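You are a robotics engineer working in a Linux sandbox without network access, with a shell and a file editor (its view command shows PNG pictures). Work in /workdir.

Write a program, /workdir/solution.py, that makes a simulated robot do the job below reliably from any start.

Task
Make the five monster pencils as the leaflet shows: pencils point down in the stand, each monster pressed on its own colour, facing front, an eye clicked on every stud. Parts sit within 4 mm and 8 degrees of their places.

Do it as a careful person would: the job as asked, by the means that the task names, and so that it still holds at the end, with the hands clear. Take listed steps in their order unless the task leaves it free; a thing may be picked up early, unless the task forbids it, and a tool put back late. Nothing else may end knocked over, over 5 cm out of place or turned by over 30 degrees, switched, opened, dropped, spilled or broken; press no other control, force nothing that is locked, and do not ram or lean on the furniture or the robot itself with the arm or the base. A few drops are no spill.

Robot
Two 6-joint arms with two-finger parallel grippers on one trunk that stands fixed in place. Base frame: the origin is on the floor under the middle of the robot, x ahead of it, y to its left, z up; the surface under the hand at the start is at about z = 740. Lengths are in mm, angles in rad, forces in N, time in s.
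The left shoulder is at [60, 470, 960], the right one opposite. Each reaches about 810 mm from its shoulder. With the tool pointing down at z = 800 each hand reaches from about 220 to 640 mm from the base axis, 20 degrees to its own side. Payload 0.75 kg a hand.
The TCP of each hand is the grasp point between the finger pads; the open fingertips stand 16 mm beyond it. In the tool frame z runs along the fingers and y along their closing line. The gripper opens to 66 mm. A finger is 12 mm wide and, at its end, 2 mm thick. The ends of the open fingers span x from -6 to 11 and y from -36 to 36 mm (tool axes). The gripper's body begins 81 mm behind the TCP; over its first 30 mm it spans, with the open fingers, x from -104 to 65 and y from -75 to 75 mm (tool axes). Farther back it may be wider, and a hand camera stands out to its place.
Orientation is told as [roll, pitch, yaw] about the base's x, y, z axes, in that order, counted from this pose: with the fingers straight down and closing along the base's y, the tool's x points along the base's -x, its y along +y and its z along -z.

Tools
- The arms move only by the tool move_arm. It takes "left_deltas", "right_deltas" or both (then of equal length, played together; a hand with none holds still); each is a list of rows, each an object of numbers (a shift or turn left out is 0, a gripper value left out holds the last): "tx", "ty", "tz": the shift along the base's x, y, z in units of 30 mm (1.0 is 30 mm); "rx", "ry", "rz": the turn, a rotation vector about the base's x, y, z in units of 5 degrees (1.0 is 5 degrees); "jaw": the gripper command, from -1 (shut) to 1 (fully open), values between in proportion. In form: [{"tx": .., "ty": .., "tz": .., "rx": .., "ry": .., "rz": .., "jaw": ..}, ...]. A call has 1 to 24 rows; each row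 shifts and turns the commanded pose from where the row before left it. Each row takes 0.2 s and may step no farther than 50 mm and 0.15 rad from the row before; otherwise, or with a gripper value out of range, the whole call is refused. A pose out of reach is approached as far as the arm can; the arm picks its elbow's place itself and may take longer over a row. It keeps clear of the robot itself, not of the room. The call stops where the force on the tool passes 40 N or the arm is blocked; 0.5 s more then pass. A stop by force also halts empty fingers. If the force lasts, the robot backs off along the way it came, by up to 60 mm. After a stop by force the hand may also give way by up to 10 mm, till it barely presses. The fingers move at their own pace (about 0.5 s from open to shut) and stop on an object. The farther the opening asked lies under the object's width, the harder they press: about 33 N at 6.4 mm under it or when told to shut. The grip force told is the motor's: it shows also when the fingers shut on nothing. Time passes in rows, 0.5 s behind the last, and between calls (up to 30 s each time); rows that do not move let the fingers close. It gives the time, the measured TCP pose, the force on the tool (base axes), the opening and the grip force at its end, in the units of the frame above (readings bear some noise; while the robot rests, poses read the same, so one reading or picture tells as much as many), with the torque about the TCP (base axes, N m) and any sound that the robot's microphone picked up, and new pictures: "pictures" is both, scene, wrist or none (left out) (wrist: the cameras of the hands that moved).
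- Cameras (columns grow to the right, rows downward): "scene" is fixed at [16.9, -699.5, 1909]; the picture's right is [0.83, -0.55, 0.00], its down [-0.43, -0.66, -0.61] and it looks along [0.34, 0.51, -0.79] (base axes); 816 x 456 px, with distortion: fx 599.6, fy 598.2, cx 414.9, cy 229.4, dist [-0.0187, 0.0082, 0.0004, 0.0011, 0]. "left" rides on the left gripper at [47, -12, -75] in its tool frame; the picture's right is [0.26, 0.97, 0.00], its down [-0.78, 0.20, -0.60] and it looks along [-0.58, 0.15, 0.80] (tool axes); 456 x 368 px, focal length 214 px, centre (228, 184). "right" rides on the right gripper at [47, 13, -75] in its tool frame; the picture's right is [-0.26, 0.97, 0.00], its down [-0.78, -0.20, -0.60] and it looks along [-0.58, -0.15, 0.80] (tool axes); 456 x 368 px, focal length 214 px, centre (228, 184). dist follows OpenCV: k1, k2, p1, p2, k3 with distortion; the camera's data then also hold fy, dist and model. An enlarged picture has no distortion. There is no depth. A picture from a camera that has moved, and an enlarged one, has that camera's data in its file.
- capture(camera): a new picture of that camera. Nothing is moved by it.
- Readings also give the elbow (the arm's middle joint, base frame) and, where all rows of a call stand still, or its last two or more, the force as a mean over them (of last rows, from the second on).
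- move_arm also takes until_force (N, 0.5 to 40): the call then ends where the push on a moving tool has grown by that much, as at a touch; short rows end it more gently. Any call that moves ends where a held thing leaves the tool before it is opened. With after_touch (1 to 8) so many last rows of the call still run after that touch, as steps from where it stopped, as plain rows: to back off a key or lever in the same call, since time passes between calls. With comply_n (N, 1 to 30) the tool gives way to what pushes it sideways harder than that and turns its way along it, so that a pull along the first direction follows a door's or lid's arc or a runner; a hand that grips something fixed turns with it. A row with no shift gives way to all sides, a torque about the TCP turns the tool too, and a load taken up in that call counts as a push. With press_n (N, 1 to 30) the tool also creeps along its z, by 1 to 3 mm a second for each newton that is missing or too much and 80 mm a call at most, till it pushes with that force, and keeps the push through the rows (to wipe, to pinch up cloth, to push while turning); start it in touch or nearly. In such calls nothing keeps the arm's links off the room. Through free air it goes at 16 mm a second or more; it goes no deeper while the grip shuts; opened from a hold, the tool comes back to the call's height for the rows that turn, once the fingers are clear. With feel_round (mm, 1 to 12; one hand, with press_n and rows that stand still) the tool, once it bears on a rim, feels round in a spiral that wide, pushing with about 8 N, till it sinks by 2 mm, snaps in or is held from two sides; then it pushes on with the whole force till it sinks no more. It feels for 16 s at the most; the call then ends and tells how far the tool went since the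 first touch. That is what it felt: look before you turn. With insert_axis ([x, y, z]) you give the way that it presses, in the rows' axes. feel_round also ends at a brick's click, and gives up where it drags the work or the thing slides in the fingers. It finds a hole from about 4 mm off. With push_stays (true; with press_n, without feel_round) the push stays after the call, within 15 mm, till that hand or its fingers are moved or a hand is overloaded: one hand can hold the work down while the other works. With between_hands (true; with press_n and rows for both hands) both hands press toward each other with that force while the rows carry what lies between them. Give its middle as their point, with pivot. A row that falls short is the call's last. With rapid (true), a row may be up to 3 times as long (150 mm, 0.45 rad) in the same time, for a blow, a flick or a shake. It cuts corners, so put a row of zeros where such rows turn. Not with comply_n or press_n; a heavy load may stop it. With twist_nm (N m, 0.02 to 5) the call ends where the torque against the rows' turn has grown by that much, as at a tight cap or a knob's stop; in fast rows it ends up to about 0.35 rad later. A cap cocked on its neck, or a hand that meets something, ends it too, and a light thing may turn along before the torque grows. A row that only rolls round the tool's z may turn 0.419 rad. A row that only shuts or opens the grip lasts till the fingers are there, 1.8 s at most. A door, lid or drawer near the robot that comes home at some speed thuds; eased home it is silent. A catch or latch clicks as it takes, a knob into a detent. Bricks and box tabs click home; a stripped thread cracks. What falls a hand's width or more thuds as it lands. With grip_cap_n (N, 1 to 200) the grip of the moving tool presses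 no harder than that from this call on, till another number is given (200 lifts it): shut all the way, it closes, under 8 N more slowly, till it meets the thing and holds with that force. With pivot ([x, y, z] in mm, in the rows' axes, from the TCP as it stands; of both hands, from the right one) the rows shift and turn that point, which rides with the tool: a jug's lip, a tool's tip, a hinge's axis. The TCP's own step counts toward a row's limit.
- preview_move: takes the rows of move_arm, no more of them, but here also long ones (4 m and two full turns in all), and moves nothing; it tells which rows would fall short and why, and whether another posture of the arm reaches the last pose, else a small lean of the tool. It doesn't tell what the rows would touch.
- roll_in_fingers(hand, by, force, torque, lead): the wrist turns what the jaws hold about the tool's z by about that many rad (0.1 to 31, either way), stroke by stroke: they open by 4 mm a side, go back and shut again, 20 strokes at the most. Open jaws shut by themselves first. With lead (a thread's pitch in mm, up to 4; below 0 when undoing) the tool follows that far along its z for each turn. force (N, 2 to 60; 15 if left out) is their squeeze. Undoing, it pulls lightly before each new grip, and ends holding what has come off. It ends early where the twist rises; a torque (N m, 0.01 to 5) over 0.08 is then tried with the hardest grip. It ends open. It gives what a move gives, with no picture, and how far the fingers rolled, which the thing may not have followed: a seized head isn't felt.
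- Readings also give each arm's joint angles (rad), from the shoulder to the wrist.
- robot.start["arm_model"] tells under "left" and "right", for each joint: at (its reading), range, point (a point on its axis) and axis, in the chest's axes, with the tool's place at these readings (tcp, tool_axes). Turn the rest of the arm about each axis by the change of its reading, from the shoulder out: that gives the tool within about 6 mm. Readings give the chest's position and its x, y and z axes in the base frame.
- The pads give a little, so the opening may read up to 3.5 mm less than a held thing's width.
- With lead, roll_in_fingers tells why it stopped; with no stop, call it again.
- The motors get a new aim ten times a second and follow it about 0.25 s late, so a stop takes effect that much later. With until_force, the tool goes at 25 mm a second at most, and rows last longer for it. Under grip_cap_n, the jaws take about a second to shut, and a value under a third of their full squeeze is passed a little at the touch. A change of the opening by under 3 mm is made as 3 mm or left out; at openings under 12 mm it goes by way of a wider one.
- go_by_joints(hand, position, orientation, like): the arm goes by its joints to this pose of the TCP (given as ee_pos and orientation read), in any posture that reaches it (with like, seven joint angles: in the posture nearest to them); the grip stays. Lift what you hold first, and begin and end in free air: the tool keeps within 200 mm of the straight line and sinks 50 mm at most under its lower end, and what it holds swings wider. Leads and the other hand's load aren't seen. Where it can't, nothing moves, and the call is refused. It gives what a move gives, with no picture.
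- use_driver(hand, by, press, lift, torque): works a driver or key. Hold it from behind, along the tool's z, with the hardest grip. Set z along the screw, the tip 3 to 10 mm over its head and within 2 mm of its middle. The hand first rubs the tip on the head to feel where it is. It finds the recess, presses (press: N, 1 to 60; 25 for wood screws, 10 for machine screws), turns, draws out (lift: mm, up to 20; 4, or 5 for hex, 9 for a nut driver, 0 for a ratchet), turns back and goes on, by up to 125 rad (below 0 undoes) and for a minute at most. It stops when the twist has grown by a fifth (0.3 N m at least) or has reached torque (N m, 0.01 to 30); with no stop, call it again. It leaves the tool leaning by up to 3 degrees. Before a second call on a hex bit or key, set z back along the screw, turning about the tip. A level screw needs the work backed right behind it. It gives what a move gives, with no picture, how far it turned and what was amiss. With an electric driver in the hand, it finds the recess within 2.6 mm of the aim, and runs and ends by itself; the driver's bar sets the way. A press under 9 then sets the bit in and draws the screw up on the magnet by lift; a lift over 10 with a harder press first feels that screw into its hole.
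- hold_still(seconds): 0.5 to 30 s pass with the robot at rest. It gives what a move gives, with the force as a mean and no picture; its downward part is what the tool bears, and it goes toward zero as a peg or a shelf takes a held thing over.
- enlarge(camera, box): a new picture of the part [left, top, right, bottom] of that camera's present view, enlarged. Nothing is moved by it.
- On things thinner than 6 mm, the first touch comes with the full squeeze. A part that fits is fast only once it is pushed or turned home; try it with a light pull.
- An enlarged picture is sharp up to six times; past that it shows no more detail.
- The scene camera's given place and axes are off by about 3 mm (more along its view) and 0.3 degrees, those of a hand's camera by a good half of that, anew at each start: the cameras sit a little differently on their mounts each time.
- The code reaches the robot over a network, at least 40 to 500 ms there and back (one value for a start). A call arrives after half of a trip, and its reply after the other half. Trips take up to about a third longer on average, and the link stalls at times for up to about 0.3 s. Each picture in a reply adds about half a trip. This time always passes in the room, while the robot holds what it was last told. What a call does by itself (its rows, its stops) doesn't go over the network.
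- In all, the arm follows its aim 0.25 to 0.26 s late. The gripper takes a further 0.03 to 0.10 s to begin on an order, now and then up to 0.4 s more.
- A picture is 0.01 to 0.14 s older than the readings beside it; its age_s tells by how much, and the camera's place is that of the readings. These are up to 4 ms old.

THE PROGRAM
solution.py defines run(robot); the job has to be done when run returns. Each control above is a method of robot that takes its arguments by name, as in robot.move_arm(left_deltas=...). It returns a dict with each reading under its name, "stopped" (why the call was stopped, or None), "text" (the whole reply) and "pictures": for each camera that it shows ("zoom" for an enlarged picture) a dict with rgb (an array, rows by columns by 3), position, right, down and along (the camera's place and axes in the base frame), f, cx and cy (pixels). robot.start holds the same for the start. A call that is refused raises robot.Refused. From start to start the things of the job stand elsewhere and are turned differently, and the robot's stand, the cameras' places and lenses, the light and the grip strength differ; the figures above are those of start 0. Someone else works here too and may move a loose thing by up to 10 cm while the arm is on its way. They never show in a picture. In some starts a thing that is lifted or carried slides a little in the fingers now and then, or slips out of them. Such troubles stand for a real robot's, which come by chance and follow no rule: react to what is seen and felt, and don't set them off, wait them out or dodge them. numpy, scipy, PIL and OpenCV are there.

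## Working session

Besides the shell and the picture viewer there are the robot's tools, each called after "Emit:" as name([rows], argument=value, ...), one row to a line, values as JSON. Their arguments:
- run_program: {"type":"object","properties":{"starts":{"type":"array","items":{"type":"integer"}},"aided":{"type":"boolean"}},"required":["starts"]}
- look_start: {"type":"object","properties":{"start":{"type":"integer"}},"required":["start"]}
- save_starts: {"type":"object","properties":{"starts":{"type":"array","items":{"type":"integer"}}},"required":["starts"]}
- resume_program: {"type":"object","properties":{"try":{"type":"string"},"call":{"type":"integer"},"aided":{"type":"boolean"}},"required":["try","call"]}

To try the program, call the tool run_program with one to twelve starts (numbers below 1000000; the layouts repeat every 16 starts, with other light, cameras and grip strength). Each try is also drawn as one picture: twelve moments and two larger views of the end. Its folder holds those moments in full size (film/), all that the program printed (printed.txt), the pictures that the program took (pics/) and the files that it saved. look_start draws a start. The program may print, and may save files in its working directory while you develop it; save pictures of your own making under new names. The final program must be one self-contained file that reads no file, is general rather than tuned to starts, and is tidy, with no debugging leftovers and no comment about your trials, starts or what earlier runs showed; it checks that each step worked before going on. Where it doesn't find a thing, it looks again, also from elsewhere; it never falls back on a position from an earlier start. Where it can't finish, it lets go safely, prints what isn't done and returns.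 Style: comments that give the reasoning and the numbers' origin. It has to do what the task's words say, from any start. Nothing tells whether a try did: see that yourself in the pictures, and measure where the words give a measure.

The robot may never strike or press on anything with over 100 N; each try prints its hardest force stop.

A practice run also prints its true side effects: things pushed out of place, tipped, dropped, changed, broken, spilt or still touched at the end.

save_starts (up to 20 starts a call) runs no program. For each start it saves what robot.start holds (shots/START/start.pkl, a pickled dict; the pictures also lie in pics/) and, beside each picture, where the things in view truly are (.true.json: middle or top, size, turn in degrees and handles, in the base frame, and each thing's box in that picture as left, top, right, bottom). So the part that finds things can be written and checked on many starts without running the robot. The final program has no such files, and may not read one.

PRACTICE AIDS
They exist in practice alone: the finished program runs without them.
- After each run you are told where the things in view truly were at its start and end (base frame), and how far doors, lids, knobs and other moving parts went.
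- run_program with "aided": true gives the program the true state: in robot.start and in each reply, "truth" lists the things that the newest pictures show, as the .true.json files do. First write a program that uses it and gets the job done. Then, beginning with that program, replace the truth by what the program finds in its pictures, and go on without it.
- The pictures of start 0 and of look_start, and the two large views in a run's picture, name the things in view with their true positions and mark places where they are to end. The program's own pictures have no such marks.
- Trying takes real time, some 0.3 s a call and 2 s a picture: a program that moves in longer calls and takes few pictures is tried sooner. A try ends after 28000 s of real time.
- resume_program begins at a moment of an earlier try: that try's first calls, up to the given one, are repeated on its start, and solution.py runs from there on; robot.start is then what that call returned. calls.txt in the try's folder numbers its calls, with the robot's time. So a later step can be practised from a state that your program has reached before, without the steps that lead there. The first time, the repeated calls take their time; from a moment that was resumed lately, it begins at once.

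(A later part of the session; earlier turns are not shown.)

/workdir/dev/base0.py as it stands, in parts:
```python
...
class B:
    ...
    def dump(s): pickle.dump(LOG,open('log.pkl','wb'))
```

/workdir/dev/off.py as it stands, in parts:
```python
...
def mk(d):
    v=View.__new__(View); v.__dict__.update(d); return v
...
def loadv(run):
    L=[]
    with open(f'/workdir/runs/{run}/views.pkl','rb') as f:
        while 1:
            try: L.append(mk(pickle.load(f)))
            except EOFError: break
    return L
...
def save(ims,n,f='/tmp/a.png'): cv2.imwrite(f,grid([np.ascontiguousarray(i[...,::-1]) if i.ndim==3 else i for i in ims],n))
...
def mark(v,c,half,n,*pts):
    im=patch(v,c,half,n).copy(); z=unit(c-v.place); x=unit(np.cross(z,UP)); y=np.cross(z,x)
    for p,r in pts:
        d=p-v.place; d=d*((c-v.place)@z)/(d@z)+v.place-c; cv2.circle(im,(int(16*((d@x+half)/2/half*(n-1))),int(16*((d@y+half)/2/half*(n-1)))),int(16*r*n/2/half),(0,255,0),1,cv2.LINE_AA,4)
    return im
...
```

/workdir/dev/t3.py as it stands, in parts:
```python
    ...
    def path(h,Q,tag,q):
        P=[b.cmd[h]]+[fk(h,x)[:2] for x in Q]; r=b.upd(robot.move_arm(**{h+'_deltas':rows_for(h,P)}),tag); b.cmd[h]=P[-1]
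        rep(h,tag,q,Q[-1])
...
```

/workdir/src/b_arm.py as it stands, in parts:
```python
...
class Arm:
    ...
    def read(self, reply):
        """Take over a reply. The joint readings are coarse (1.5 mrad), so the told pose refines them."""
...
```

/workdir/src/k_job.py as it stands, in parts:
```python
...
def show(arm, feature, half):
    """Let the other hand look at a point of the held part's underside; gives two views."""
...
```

Emit:
run_program(starts=[2,5,9,11,14,15], aided=true)

```text
start 2: the program ran to its end; ended at 877 s after 332 calls; force stops 0; side effects: none; picture: runs/026_start2/film.png
truly, at the start (base frame, mm): class pencil middle [457.0, 397.0, 767.0], turned -90.0 degrees; class pencil middle [457.0, 283.0, 767.0], turned -90.0 degrees; class pencil middle [457.0, 435.0, 767.0], turned -90.0 degrees; class pencil middle [457.0, 359.0, 767.0], turned -90.0 degrees; class pencil middle [457.0, 321.0, 767.0], turned -90.0 degrees; knitted monster middle [480.0, -192.0, 792.0], turned -81.0 degrees; snap-on eye middle [382.0, -70.0, 758.0], turned -65.0 degrees; knitted monster middle [565.0, -155.0, 792.0], turned -90.0 degrees; snap-on eye middle [382.0, -122.0, 758.0], turned -107.0 degrees; snap-on eye middle [382.0, -173.0, 758.0], turned -126.0 degrees; knitted monster middle [480.0, -267.0, 792.0], turned -93.0 degrees; snap-on eye middle [382.0, -226.0, 758.0], turned -97.0 degrees; snap-on eye middle [311.0, -95.0, 758.0], turned -150.0 degrees; knitted monster middle [565.0, -305.0, 792.0], turned -104.0 degrees; snap-on eye middle [327.0, -149.0, 758.0], turned -50.0 degrees; knitted monster middle [565.0, -230.0, 792.0], turned -85.0 degrees
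truly, at the end (base frame, mm): class pencil middle [457.0, 397.0, 767.0], turned -90.0 degrees; class pencil middle [457.0, 283.0, 767.0], turned -90.0 degrees; class pencil middle [457.0, 435.0, 767.0], turned -90.0 degrees; class pencil middle [457.0, 359.0, 767.0], turned -90.0 degrees; class pencil middle [457.0, 321.0, 767.0], turned -90.0 degrees; knitted monster middle [377.0, -9.0, 776.0], turned -94.0 degrees; knitted monster middle [381.0, 152.0, 776.0], turned -93.0 degrees; snap-on eye middle [330.0, 74.0, 758.0], turned -88.0 degrees; snap-on eye middle [380.0, -173.0, 758.0], turned -126.0 degrees; knitted monster middle [478.0, -267.0, 792.0], turned -94.0 degrees; snap-on eye middle [380.0, -226.0, 758.0], turned -97.0 degrees; snap-on eye middle [327.0, -92.0, 758.0], turned -89.0 degrees; knitted monster middle [563.0, -306.0, 792.0], turned -103.0 degrees; snap-on eye middle [325.0, -149.0, 758.0], turned -50.0 degrees; knitted monster middle [380.0, 72.0, 776.0], turned -90.0 degrees; snap-on eye middle [325.0, -200.0, 758.0], turned -111.0 degrees

start 5: the program ran to its end; ended at 395 s after 147 calls; force stops 1, the hardest at 40 N; side effects: mp monster purple is still touched; picture: runs/026_start5/film.png
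truly, at the start (base frame, mm): class pencil middle [507.0, 397.0, 767.0], turned -90.0 degrees; class pencil middle [507.0, 283.0, 767.0], turned -90.0 degrees; class pencil middle [507.0, 435.0, 767.0], turned -90.0 degrees; class pencil middle [507.0, 359.0, 767.0], turned -90.0 degrees; class pencil middle [507.0, 321.0, 767.0], turned -90.0 degrees; knitted monster middle [530.0, -192.0, 792.0], turned -81.0 degrees; snap-on eye middle [419.0, -56.0, 758.0], turned 112.0 degrees; knitted monster middle [615.0, -155.0, 792.0], turned -90.0 degrees; snap-on eye middle [432.0, -122.0, 758.0], turned -107.0 degrees; snap-on eye middle [432.0, -173.0, 758.0], turned -126.0 degrees; knitted monster middle [530.0, -267.0, 792.0], turned -93.0 degrees; snap-on eye middle [432.0, -226.0, 758.0], turned -97.0 degrees; snap-on eye middle [377.0, -95.0, 758.0], turned -126.0 degrees; knitted monster middle [615.0, -305.0, 792.0], turned -104.0 degrees; snap-on eye middle [377.0, -149.0, 758.0], turned -50.0 degrees; knitted monster middle [615.0, -230.0, 792.0], turned -85.0 degrees
truly, at the end (base frame, mm): class pencil middle [491.0, 417.0, 767.0], turned -93.0 degrees; class pencil middle [484.0, 303.0, 767.0], turned -93.0 degrees; class pencil middle [493.0, 455.0, 767.0], turned -93.0 degrees; class pencil middle [489.0, 379.0, 767.0], turned -93.0 degrees; class pencil middle [486.0, 341.0, 767.0], turned -93.0 degrees; knitted monster middle [394.0, 96.0, 776.0], turned -97.0 degrees; snap-on eye middle [377.0, -30.0, 758.0], turned 109.0 degrees; knitted monster middle [566.0, -140.0, 798.0], turned -93.0 degrees; knitted monster middle [475.0, -246.0, 792.0], turned -97.0 degrees; snap-on eye middle [380.0, -200.0, 758.0], turned -100.0 degrees; knitted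 monster middle [557.0, -289.0, 792.0], turned -106.0 degrees; knitted monster middle [562.0, -214.0, 792.0], turned -88.0 degrees; snap-on eye middle [324.0, -223.0, 758.0], turned -98.0 degrees; monster pencil stand middle [490.0, 90.0, 777.0], turned -93.0 degrees; monster project board middle [459.0, 92.0, 766.0], turned -93.0 degrees; monster pencils leaflet middle [817.0, 111.0, 873.0], turned -89.0 degrees

start 9: the program crashed; ended at 922 s after 319 calls; force stops 0; side effects: mp eye is still touched; picture: runs/026_start9/film.png
truly, at the start (base frame, mm): class pencil middle [407.0, 347.0, 767.0], turned -90.0 degrees; class pencil middle [407.0, 233.0, 767.0], turned -90.0 degrees; class pencil middle [407.0, 385.0, 767.0], turned -90.0 degrees; class pencil middle [407.0, 309.0, 767.0], turned -90.0 degrees; class pencil middle [407.0, 271.0, 767.0], turned -90.0 degrees; knitted monster middle [430.0, -242.0, 792.0], turned -81.0 degrees; snap-on eye middle [332.0, -120.0, 758.0], turned -65.0 degrees; knitted monster middle [515.0, -205.0, 792.0], turned -90.0 degrees; snap-on eye middle [332.0, -172.0, 758.0], turned -107.0 degrees; snap-on eye middle [332.0, -223.0, 758.0], turned -126.0 degrees; knitted monster middle [430.0, -317.0, 792.0], turned -93.0 degrees; snap-on eye middle [322.0, -292.0, 758.0], turned 113.0 degrees; snap-on eye middle [277.0, -145.0, 758.0], turned -126.0 degrees; knitted monster middle [515.0, -355.0, 792.0], turned -104.0 degrees; snap-on eye middle [277.0, -199.0, 758.0], turned -50.0 degrees; knitted monster middle [515.0, -280.0, 792.0], turned -85.0 degrees
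truly, at the end (base frame, mm): class pencil middle [407.0, 347.0, 767.0], turned -90.0 degrees; class pencil middle [407.0, 233.0, 767.0], turned -90.0 degrees; class pencil middle [407.0, 309.0, 767.0], turned -90.0 degrees; class pencil middle [407.0, 271.0, 767.0], turned -90.0 degrees; knitted monster middle [278.0, -19.0, 776.0], turned -87.0 degrees; snap-on eye middle [323.0, -103.0, 758.0], turned -90.0 degrees; knitted monster middle [334.0, 143.0, 776.0], turned -92.0 degrees; snap-on eye middle [321.0, -22.0, 1034.0], turned -47.0 degrees; snap-on eye middle [330.0, -223.0, 758.0], turned -126.0 degrees; knitted monster middle [427.0, -318.0, 792.0], turned -94.0 degrees; snap-on eye middle [320.0, -292.0, 758.0], turned 113.0 degrees; snap-on eye middle [277.0, -138.0, 758.0], turned -88.0 degrees; knitted monster middle [512.0, -356.0, 792.0], turned -104.0 degrees; snap-on eye middle [275.0, -199.0, 758.0], turned -50.0 degrees; knitted monster middle [302.0, 59.0, 776.0], turned -90.0 degrees; snap-on eye middle [274.0, -249.0, 758.0], turned -111.0 degrees
Traceback (most recent call last):
  File "solution.py", line 1426, in run
    put_down(arm, *stop); arm.zoom(part.place, 50); log('put', part.place, true(rig, part.kind, part.place))
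    ~~~~~~~~^^^^^^^^^^^^
  File "solution.py", line 1332, in put_down
    arm.travel(arm.joints(p + LIFT * UP, R), hold=1)
    ~~~~~~~~~~^^^^^^^^^^^^^^^^^^^^^^^^^^^^^^^^^^^^^^
  File "solution.py", line 349, in travel
    corners = [self.q] + self.route(goal, solids)
                         ~~~~~~~~~~^^^^^^^^^^^^^^
  File "solution.py", line 291, in route
    if clear(*ends):
       ~~~~~^^^^^^^
  File "solution.py", line 286, in clear
    way = self.between(q0, q1, 14)
  File "solution.py", line 275, in between
    n = int(max(norm((q1 - q0) * lever) / step, np.abs(q1 - q0).sum() / 0.145)) + 1   # a row turns 0.15 at most
        ~~~^^^^^^^^^^^^^^^^^^^^^^^^^^^^^^^^^^^^^^^^^^^^^^^^^^^^^^^^^^^^^^^^^^^^
ValueError: cannot convert float NaN to integer

start 11: the program crashed; ended at 507 s after 165 calls; force stops 0; side effects: mp monster blue is still touched; picture: runs/026_start11/film.png
truly, at the start (base frame, mm): class pencil middle [507.0, 447.0, 767.0], turned -90.0 degrees; class pencil middle [507.0, 333.0, 767.0], turned -90.0 degrees; class pencil middle [507.0, 485.0, 767.0], turned -90.0 degrees; class pencil middle [507.0, 409.0, 767.0], turned -90.0 degrees; class pencil middle [507.0, 371.0, 767.0], turned -90.0 degrees; knitted monster middle [530.0, -142.0, 792.0], turned -81.0 degrees; snap-on eye middle [432.0, -20.0, 758.0], turned -65.0 degrees; knitted monster middle [615.0, -105.0, 792.0], turned -90.0 degrees; snap-on eye middle [432.0, -72.0, 758.0], turned -107.0 degrees; snap-on eye middle [432.0, -123.0, 758.0], turned -126.0 degrees; knitted monster middle [530.0, -217.0, 792.0], turned -93.0 degrees; snap-on eye middle [422.0, -188.0, 758.0], turned 51.0 degrees; snap-on eye middle [377.0, -45.0, 758.0], turned -126.0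 degrees; knitted monster middle [615.0, -255.0, 792.0], turned -104.0 degrees; snap-on eye middle [361.0, -98.0, 758.0], turned 159.0 degrees; knitted monster middle [615.0, -180.0, 792.0], turned -85.0 degrees
truly, at the end (base frame, mm): class pencil middle [507.0, 447.0, 767.0], turned -90.0 degrees; class pencil middle [507.0, 333.0, 767.0], turned -90.0 degrees; class pencil middle [507.0, 485.0, 767.0], turned -90.0 degrees; class pencil middle [507.0, 409.0, 767.0], turned -90.0 degrees; class pencil middle [507.0, 371.0, 767.0], turned -90.0 degrees; knitted monster middle [529.0, -142.0, 792.0], turned -81.0 degrees; snap-on eye middle [431.0, -20.0, 758.0], turned -65.0 degrees; knitted monster middle [613.0, -105.0, 792.0], turned -90.0 degrees; snap-on eye middle [431.0, -72.0, 758.0], turned -107.0 degrees; snap-on eye middle [431.0, -123.0, 758.0], turned -126.0 degrees; snap-on eye middle [421.0, -188.0, 758.0], turned 51.0 degrees; snap-on eye middle [376.0, -45.0, 758.0], turned -126.0 degrees; knitted monster middle [314.0, -24.0, 1040.0], turned -174.0 degrees; snap-on eye middle [361.0, -98.0, 758.0], turned 159.0 degrees; knitted monster middle [613.0, -180.0, 792.0], turned -86.0 degrees; snap-on eye middle [376.0, -149.0, 758.0], turned -111.0 degrees
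Traceback (most recent call last):
  File "solution.py", line 1426, in run
    put_down(arm, *stop); arm.zoom(part.place, 50); log('put', part.place, true(rig, part.kind, part.place))
    ~~~~~~~~^^^^^^^^^^^^
  File "solution.py", line 1332, in put_down
    arm.travel(arm.joints(p + LIFT * UP, R), hold=1)
    ~~~~~~~~~~^^^^^^^^^^^^^^^^^^^^^^^^^^^^^^^^^^^^^^
  File "solution.py", line 349, in travel
    corners = [self.q] + self.route(goal, solids)
                         ~~~~~~~~~~^^^^^^^^^^^^^^
  File "solution.py", line 291, in route
    if clear(*ends):
       ~~~~~^^^^^^^
  File "solution.py", line 286, in clear
    way = self.between(q0, q1, 14)
  File "solution.py", line 275, in between
    n = int(max(norm((q1 - q0) * lever) / step, np.abs(q1 - q0).sum() / 0.145)) + 1   # a row turns 0.15 at most
        ~~~^^^^^^^^^^^^^^^^^^^^^^^^^^^^^^^^^^^^^^^^^^^^^^^^^^^^^^^^^^^^^^^^^^^^
ValueError: cannot convert float NaN to integer

start 14: the program ran to its end; ended at 344 s after 107 calls; force stops 0; side effects: none; picture: runs/026_start14/film.png
truly, at the start (base frame, mm): class pencil middle [457.0, 447.0, 767.0], turned -90.0 degrees; class pencil middle [457.0, 333.0, 767.0], turned -90.0 degrees; class pencil middle [457.0, 485.0, 767.0], turned -90.0 degrees; class pencil middle [457.0, 409.0, 767.0], turned -90.0 degrees; class pencil middle [457.0, 371.0, 767.0], turned -90.0 degrees; knitted monster middle [480.0, -142.0, 792.0], turned -81.0 degrees; snap-on eye middle [367.0, -6.0, 758.0], turned 114.0 degrees; knitted monster middle [565.0, -105.0, 792.0], turned -90.0 degrees; snap-on eye middle [382.0, -72.0, 758.0], turned -107.0 degrees; snap-on eye middle [382.0, -123.0, 758.0], turned -126.0 degrees; knitted monster middle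 [480.0, -217.0, 792.0], turned -93.0 degrees; snap-on eye middle [382.0, -176.0, 758.0], turned -97.0 degrees; snap-on eye middle [327.0, -45.0, 758.0], turned -126.0 degrees; knitted monster middle [565.0, -255.0, 792.0], turned -104.0 degrees; snap-on eye middle [327.0, -99.0, 758.0], turned -50.0 degrees; knitted monster middle [565.0, -180.0, 792.0], turned -85.0 degrees
truly, at the end (base frame, mm): class pencil middle [457.0, 447.0, 767.0], turned -90.0 degrees; class pencil middle [457.0, 333.0, 767.0], turned -90.0 degrees; class pencil middle [457.0, 485.0, 767.0], turned -90.0 degrees; class pencil middle [457.0, 409.0, 767.0], turned -90.0 degrees; class pencil middle [457.0, 371.0, 767.0], turned -90.0 degrees; knitted monster middle [480.0, -142.0, 792.0], turned -81.0 degrees; snap-on eye middle [367.0, -6.0, 758.0], turned 114.0 degrees; knitted monster middle [565.0, -105.0, 792.0], turned -90.0 degrees; snap-on eye middle [382.0, -72.0, 758.0], turned -107.0 degrees; snap-on eye middle [382.0, -123.0, 758.0], turned -126.0 degrees; knitted monster middle [480.0, -217.0, 792.0], turned -93.0 degrees; snap-on eye middle [382.0, -176.0, 758.0], turned -97.0 degrees; snap-on eye middle [327.0, -45.0, 758.0], turned -126.0 degrees; knitted monster middle [565.0, -255.0, 792.0], turned -104.0 degrees; snap-on eye middle [327.0, -99.0, 758.0], turned -50.0 degrees; knitted monster middle [565.0, -180.0, 792.0], turned -85.0 degrees

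start 15: the program ran to its end; ended at 976 s after 357 calls; force stops 0; side effects: none; picture: runs/026_start15/film.png
truly, at the start (base frame, mm): class pencil middle [407.0, 447.0, 767.0], turned -90.0 degrees; class pencil middle [407.0, 333.0, 767.0], turned -90.0 degrees; class pencil middle [407.0, 485.0, 767.0], turned -90.0 degrees; class pencil middle [407.0, 409.0, 767.0], turned -90.0 degrees; class pencil middle [407.0, 371.0, 767.0], turned -90.0 degrees; knitted monster middle [430.0, -142.0, 792.0], turned -81.0 degrees; snap-on eye middle [332.0, -20.0, 758.0], turned -65.0 degrees; knitted monster middle [515.0, -105.0, 792.0], turned -90.0 degrees; snap-on eye middle [332.0, -72.0, 758.0], turned -107.0 degrees; snap-on eye middle [332.0, -123.0, 758.0], turned -126.0 degrees; knitted monster middle [430.0, -217.0, 792.0], turned -93.0 degrees; snap-on eye middle [332.0, -176.0, 758.0], turned -97.0 degrees; snap-on eye middle [277.0, -45.0, 758.0], turned -126.0 degrees; knitted monster middle [515.0, -255.0, 792.0], turned -104.0 degrees; snap-on eye middle [287.0, -96.0, 758.0], turned 123.0 degrees; knitted monster middle [515.0, -180.0, 792.0], turned -85.0 degrees
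truly, at the end (base frame, mm): snap-on eye middle [298.0, 283.0, 758.0], turned -86.0 degrees; knitted monster middle [329.0, 39.0, 776.0], turned -96.0 degrees; snap-on eye middle [276.0, -4.0, 758.0], turned -89.0 degrees; snap-on eye middle [330.0, -123.0, 758.0], turned -126.0 degrees; knitted monster middle [327.0, 120.0, 776.0], turned -93.0 degrees; snap-on eye middle [330.0, -176.0, 758.0], turned -97.0 degrees; snap-on eye middle [273.0, 86.0, 758.0], turned -88.0 degrees; knitted monster middle [329.0, 200.0, 776.0], turned -90.0 degrees; snap-on eye middle [285.0, -96.0, 758.0], turned 123.0 degrees; knitted monster middle [513.0, -181.0, 792.0], turned -86.0 degrees; snap-on eye middle [275.0, -150.0, 758.0], turned -111.0 degrees; snap-on eye middle [275.0, -202.0, 758.0], turned -95.0 degrees; monster project board middle [394.0, 120.0, 766.0], turned -90.0 degrees; monster pencil stand middle [424.0, 120.0, 777.0], turned -90.0 degrees; monster pencils leaflet middle [717.0, 104.0, 873.0], turned -76.0 degrees
```

```bash
cd /workdir; for r in runs/026*; do echo $r; grep -a "==\|TROUBLE\|^put\|gripped\|>>" $r/o.txt | cut -c1-150; done
```

```text
runs/026_start11
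== orange monster
   gripped orange monster 32.1 [-0.6  1.4  0.3]
put [433.6  80.  779.8] ([428.0, 81.0, 776.0], -1.0, 0)
== blue monster
   gripped blue monster 37.8 [-0.3  0.3  0.8]
runs/026_start14
== purple monster
TROUBLE no hand can bring the purple monster to its place
== orange monster
TROUBLE no hand can bring the orange monster to its place
== blue monster
TROUBLE no hand can bring the blue monster to its place
== white eye
TROUBLE no hand can bring the white eye to its place
== white eye
TROUBLE no hand can bring the white eye to its place
== white eye
TROUBLE no hand can bring the white eye to its place
runs/026_start15
== purple monster
   gripped purple monster 31.3 [-0.6  0.  -1. ]
put [333.  41. 774.] ([329.0, 39.0, 776.0], -6.0, 2)
== orange monster
   gripped orange monster 32.0 [-1.  -0.1 -0.2]
put [332.4 124.5 772.2] ([327.0, 120.0, 776.0], -3.0, 2)
== blue monster
   gripped blue monster 38.5 [ 0.1 -0.4 -0.2]
put [332.8 204.1 773.3] ([329.0, 200.0, 776.0], 0.0, 1)
== white eye
   gripped white eye 17.3 [ 0.2  0.3 -1.5]
put [303.8 286.6 756.6] ([298.0, 283.0, 758.0], 4.0, 0)
== white eye
   gripped white eye 19.1 [-0.8 -0.2 -0.3]
put [280.   86.4 756.3] ([273.0, 86.0, 758.0], 2.0, 0)
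== white eye
   gripped white eye 17.6 [ 0.9 -1.5 -1.1]
put [282.2  -0.1 755.7] ([276.0, -4.0, 758.0], 1.0, 0)
runs/026_start2
== red monster
   gripped red monster 31.5 [0.  1.2 0.8]
put [384.7  68.3 776. ] ([381.0, 73.0, 776.0], 0.0, 2)
== green monster
   gripped green monster 37.2 [-0.4  0.4 -0.7]
put [381.2 -12.5 774.1] ([379.0, -8.0, 776.0], -4.0, 1)
== purple monster
   gripped purple monster 31.5 [ 0.  -0.2  0. ]
put [383.7 146.1 774.8] ([381.0, 152.0, 776.0], -3.0, 2)
== white eye
   gripped white eye 14.8 [-0.6  0.1 -0.4]
put [355.3 230.2 756.1] ([350.0, 236.0, 758.0], 22.0, 0)
== white eye
   gripped white eye 17.1 [ 0.2 -0.2 -0.9]
put [331.5 -95.3 756.1] ([327.0, -92.0, 758.0], 1.0, 0)
== white eye
   gripped white eye 17.5 [ 1.1  0.  -1.1]
put [334.1  70.  756.4] ([330.0, 74.0, 758.0], 2.0, 0)
runs/026_start5
== green monster
   gripped green monster 37.8 [-0.7  0.6 -1.1]
put [422.6  69.5 774.2] ([430.0, 71.0, 776.0], -4.0, 1)
== purple monster
   gripped purple monster 43.8 [ 0.7 -0.  -0.5]
    >> 147 stopped in row 18 (right hand): the force on the tool passed its limit at 40 N (the readings are from after the stop); the commanded pose i
TROUBLE the right arm was stopped: stopped in row 18 (right hand): the force on the tool passed its limit at 40 N (the readings are from after the sto
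runs/026_start9
== red monster
   gripped red monster 30.2 [-1.1  0.1 -0.2]
put [300.1  59.3 776.7] ([303.0, 59.0, 776.0], 1.0, 2)
== green monster
   gripped green monster 42.8 [-0.5  0.5  0.2]
put [273.3 -18.5 775.6] ([279.0, -19.0, 776.0], 4.0, 1)
== purple monster
   gripped purple monster 31.3 [-0.8 -0.3 -1. ]
put [330.1 142.3 776.4] ([334.0, 143.0, 776.0], -2.0, 2)
== white eye
   gripped white eye 18.7 [ 0.6  1.  -1.4]
put [ 318.8 -103.8  758.4] ([323.0, -103.0, 758.0], 0.0, 0)
== white eye
   gripped white eye 17.3 [-0.5 -0.8  0.1]
put [ 271.8 -138.1  758.4] ([277.0, -138.0, 758.0], 2.0, 0)
== white eye
   gripped white eye 17.6 [-0.4 -0.1 -0.5]
```

```bash
cd /workdir; tail -16 runs/026_start5/o.txt | cut -c1-400; grep -a -A22 "== green" runs/026_start2/o.txt | cut -c1-150;  grep -a -B12 -A3 "^put" runs/026_start2/o.txt | tail -18| cut -c1-150; grep -a "level\|stand" runs/026_start14/o.txt | cut -c1-200; awk '{print $2}' runs/026_start2/calls.txt | sed -n '78,125p' | tr '\n' ' '
```

```text
put [422.6  69.5 774.2] ([430.0, 71.0, 776.0], -4.0, 1)
== purple monster
  face right [ 602.  -154.   809.5] 0.52
  travel right [ 603.8 -158.4  857.2] 1 room 13.65
  face right [ 602.  -154.   787.5] 0.52
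  travel right [ 572.9 -161.7  824.8] 0 room 17.87
   monster [ 611.4 -155.6  786.1] -0.52 scores 0.58 0.42 0.39 miss 0.2
([616.0, -155.0, 792.0], 1.0, 0)
  choose purple monster right az -6.0 tilt 36.0 slant 0.0 cost -2.0 -2.0 None
  travel right [ 609.9 -155.5  842.4] 1 room 19.86
   settle right 2 [ 0.  -1.   0.5] [ 0.   0.1 -0. ]
   settle right 5 [-1.   0.3 -0.3] [0.3 0.4 0.3]
   gripped purple monster 43.8 [ 0.7 -0.  -0.5]
  travel right [ 317.8  -28.8 1030.1] 0 room -2.33
    >> 147 stopped in row 18 (right hand): the force on the tool passed its limit at 40 N (the readings are from after the stop); the commanded pose is now the measured one
TROUBLE the right arm was stopped: stopped in row 18 (right hand): the force on the tool passed its limit at 40 N (the readings are from after the stop); the commanded pose is now the measured one
== green monster
  face right [ 479. -196.  812.] 0.38
  travel right [ 486.9 -212.7  855.3] 1 room 12.18
  face right [ 479. -196.  790.] 0.42
  travel right [ 422.2 -209.1  796.3] 1 room 23.54
   monster [ 481.9 -196.8  789.5] 12.12 scores 0.83 0.63 0.12 miss 0.14
([480.0, -192.0, 792.0], 9.0, 0)
  choose green monster right az 84.0 tilt 28.0 slant 0.0 cost -1.99 -1.99 None
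  travel right [ 482.  -197.4  846. ] 2 room 24.61
   settle right 3 [ 0.2 -1.2  1.6] [-0.3  0.4  0.2]
   settle right 1 [-0.3 -0.1  0.5] [-0.1  0.1  0. ]
   gripped green monster 37.2 [-0.4  0.4 -0.7]
  travel right [ 317.8  -28.8 1030.1] 0 room 31.85
  face left [ 311.1   -5.3 1012. ] 1.01
  travel left [320.9  17.8 960.5] 0 room 34.02
  face left [ 311.1   -5.3 1012. ] 0.49
  travel left [ 338.5   44.7 1007.2] 0 room 31.09
SHOW 13 [310.1339324212881, -6.332689837004541, 1014.3237006436921] [[-0.3296, 0.922, 0.2032], [-0.711, -0.1008, -0.696], [-0.6212, -0.3739, 0.6887]] 
  travel left [ 308.1  406.6 1049.2] 0 room 52.74
  travel right [382.9 -13.6 829.7] 0 room 39.05
    lower [-0.6 -1.4 -4.6] -0.34 [-1.8 -2.3  3.6]
    lower [-1.2 -2.  -6.6] 0.06 [ 0.6 -0.4  2.5]
    lower [ -2.1  -2.  -10.3] -0.85 [-0.2 -2.5  2.6]
put [331.5 -95.3 756.1] ([327.0, -92.0, 758.0], 1.0, 0)
== white eye
  face right [ 385.2 -124.   756.7] 0.29
  travel right [ 364.4 -114.4  815. ] 0 room 30.93
--
  travel left [ 335.6   23.9 1004.4] 0 room 24.65
SHOW 42 [315.4844515860841, -15.096522910361056, 1026.9197012619445] [[0.083, 0.9965, 0.002], [-0.7625, 0.0648, -0.6437], [-0.6416, 0.0519, 0.7653]] 1
  travel left [ 308.1  406.6 1049.2] 0 room 38.1
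  travel right [333.5  67.7 817.7] 0 room 22.57
    lower [-0.3 -0.2 -3.1] -0.26 [-3.7 -8.8  1.7]
    lower [-0.6 -0.9 -5.2] 0.03 [-4.7 -9.6  1.6]
    lower [-1.3 -1.7 -7.9] -0.21 [ -6.2 -10.1   2.4]
    lower [ -1.5  -2.1 -10.8] -0.61 [ -5.2 -10.3   3. ]
    lower [ -1.5  -2.  -10.7] 0.72 [ -7.4 -13.7   4.8]
    lower [ -0.2  -0.6 -10.9] 1.49 [ -6.6 -12.3   6.7]
    lower [  0.4   0.8 -10.9] 2.49 [-3.9 -7.3  8.2]
    lower [  0.9   1.5 -11. ] 3.77 [-1.1 -1.3 10.4]
put [334.1  70.  756.4] ([330.0, 74.0, 758.0], 2.0, 0)
  stand [254.  -15.  805.5] 0.5
level 749.5 [('green pencil', [464.0, 442.0, 768.0]), ('purple pencil', [462.0, 328.0, 768.0]), ('orange pencil', [464.0, 480.0, 768.0]), ('blue pencil', [463.0, 404.0, 768.0]), ('red pencil', [463.0,
200.7 206.1 208.3 209.0 244.5 246.1 246.1 252.0 257.4 260.9 261.0 266.6 272.1 277.0 277.1 279.3 281.1 282.0 283.0 283.9 284.9 286.6 290.0 290.0 295.6 300.9 306.4 311.7 314.7 314.7 320.5 320.6 320.6 326.1 330.6 336.1 337.5 340.0 341.0 341.9 342.9 343.9 344.8 345.8 347.0 348.5 351.9 351.9 
```

```bash
cd /workdir; cat > /tmp/t.py <<'E'
exec(open('/workdir/dev/off.py').read())
import re,glob
D=[]; ims=[]
for r in sorted(glob.glob('/workdir/runs/026*')):
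    r=r.split('/')[-1]
    if not os.path.exists(f'/workdir/runs/{r}/views.pkl'): continue
    V=loadv(r)
    for l in open(f'/workdir/runs/{r}/o.txt'):
        m=re.match(r'SHOW (\d+) (\[.*?\]) (\[\[.*\]\]) (.*)',l)
        if m:
            n=int(m[1]); p=np.array(eval(m[2])); A=np.array(eval(m[3])); D.append((r,V[n-1].tag,p,A,[v.__dict__ for v in V[n-1:n+2]]))
pickle.dump(D,open('/tmp/show.pkl','wb'))
for kind,half in (('monster',24),('eye',16)):
    for r,tag,p,A,V in D:
        if tag.endswith(kind): ims+=[mark(mk(v),p,half,190,(p,.3)) for v in V[:2]]
save(ims,8)
E
python3 /tmp/t.py
```

```text
(no output)
```

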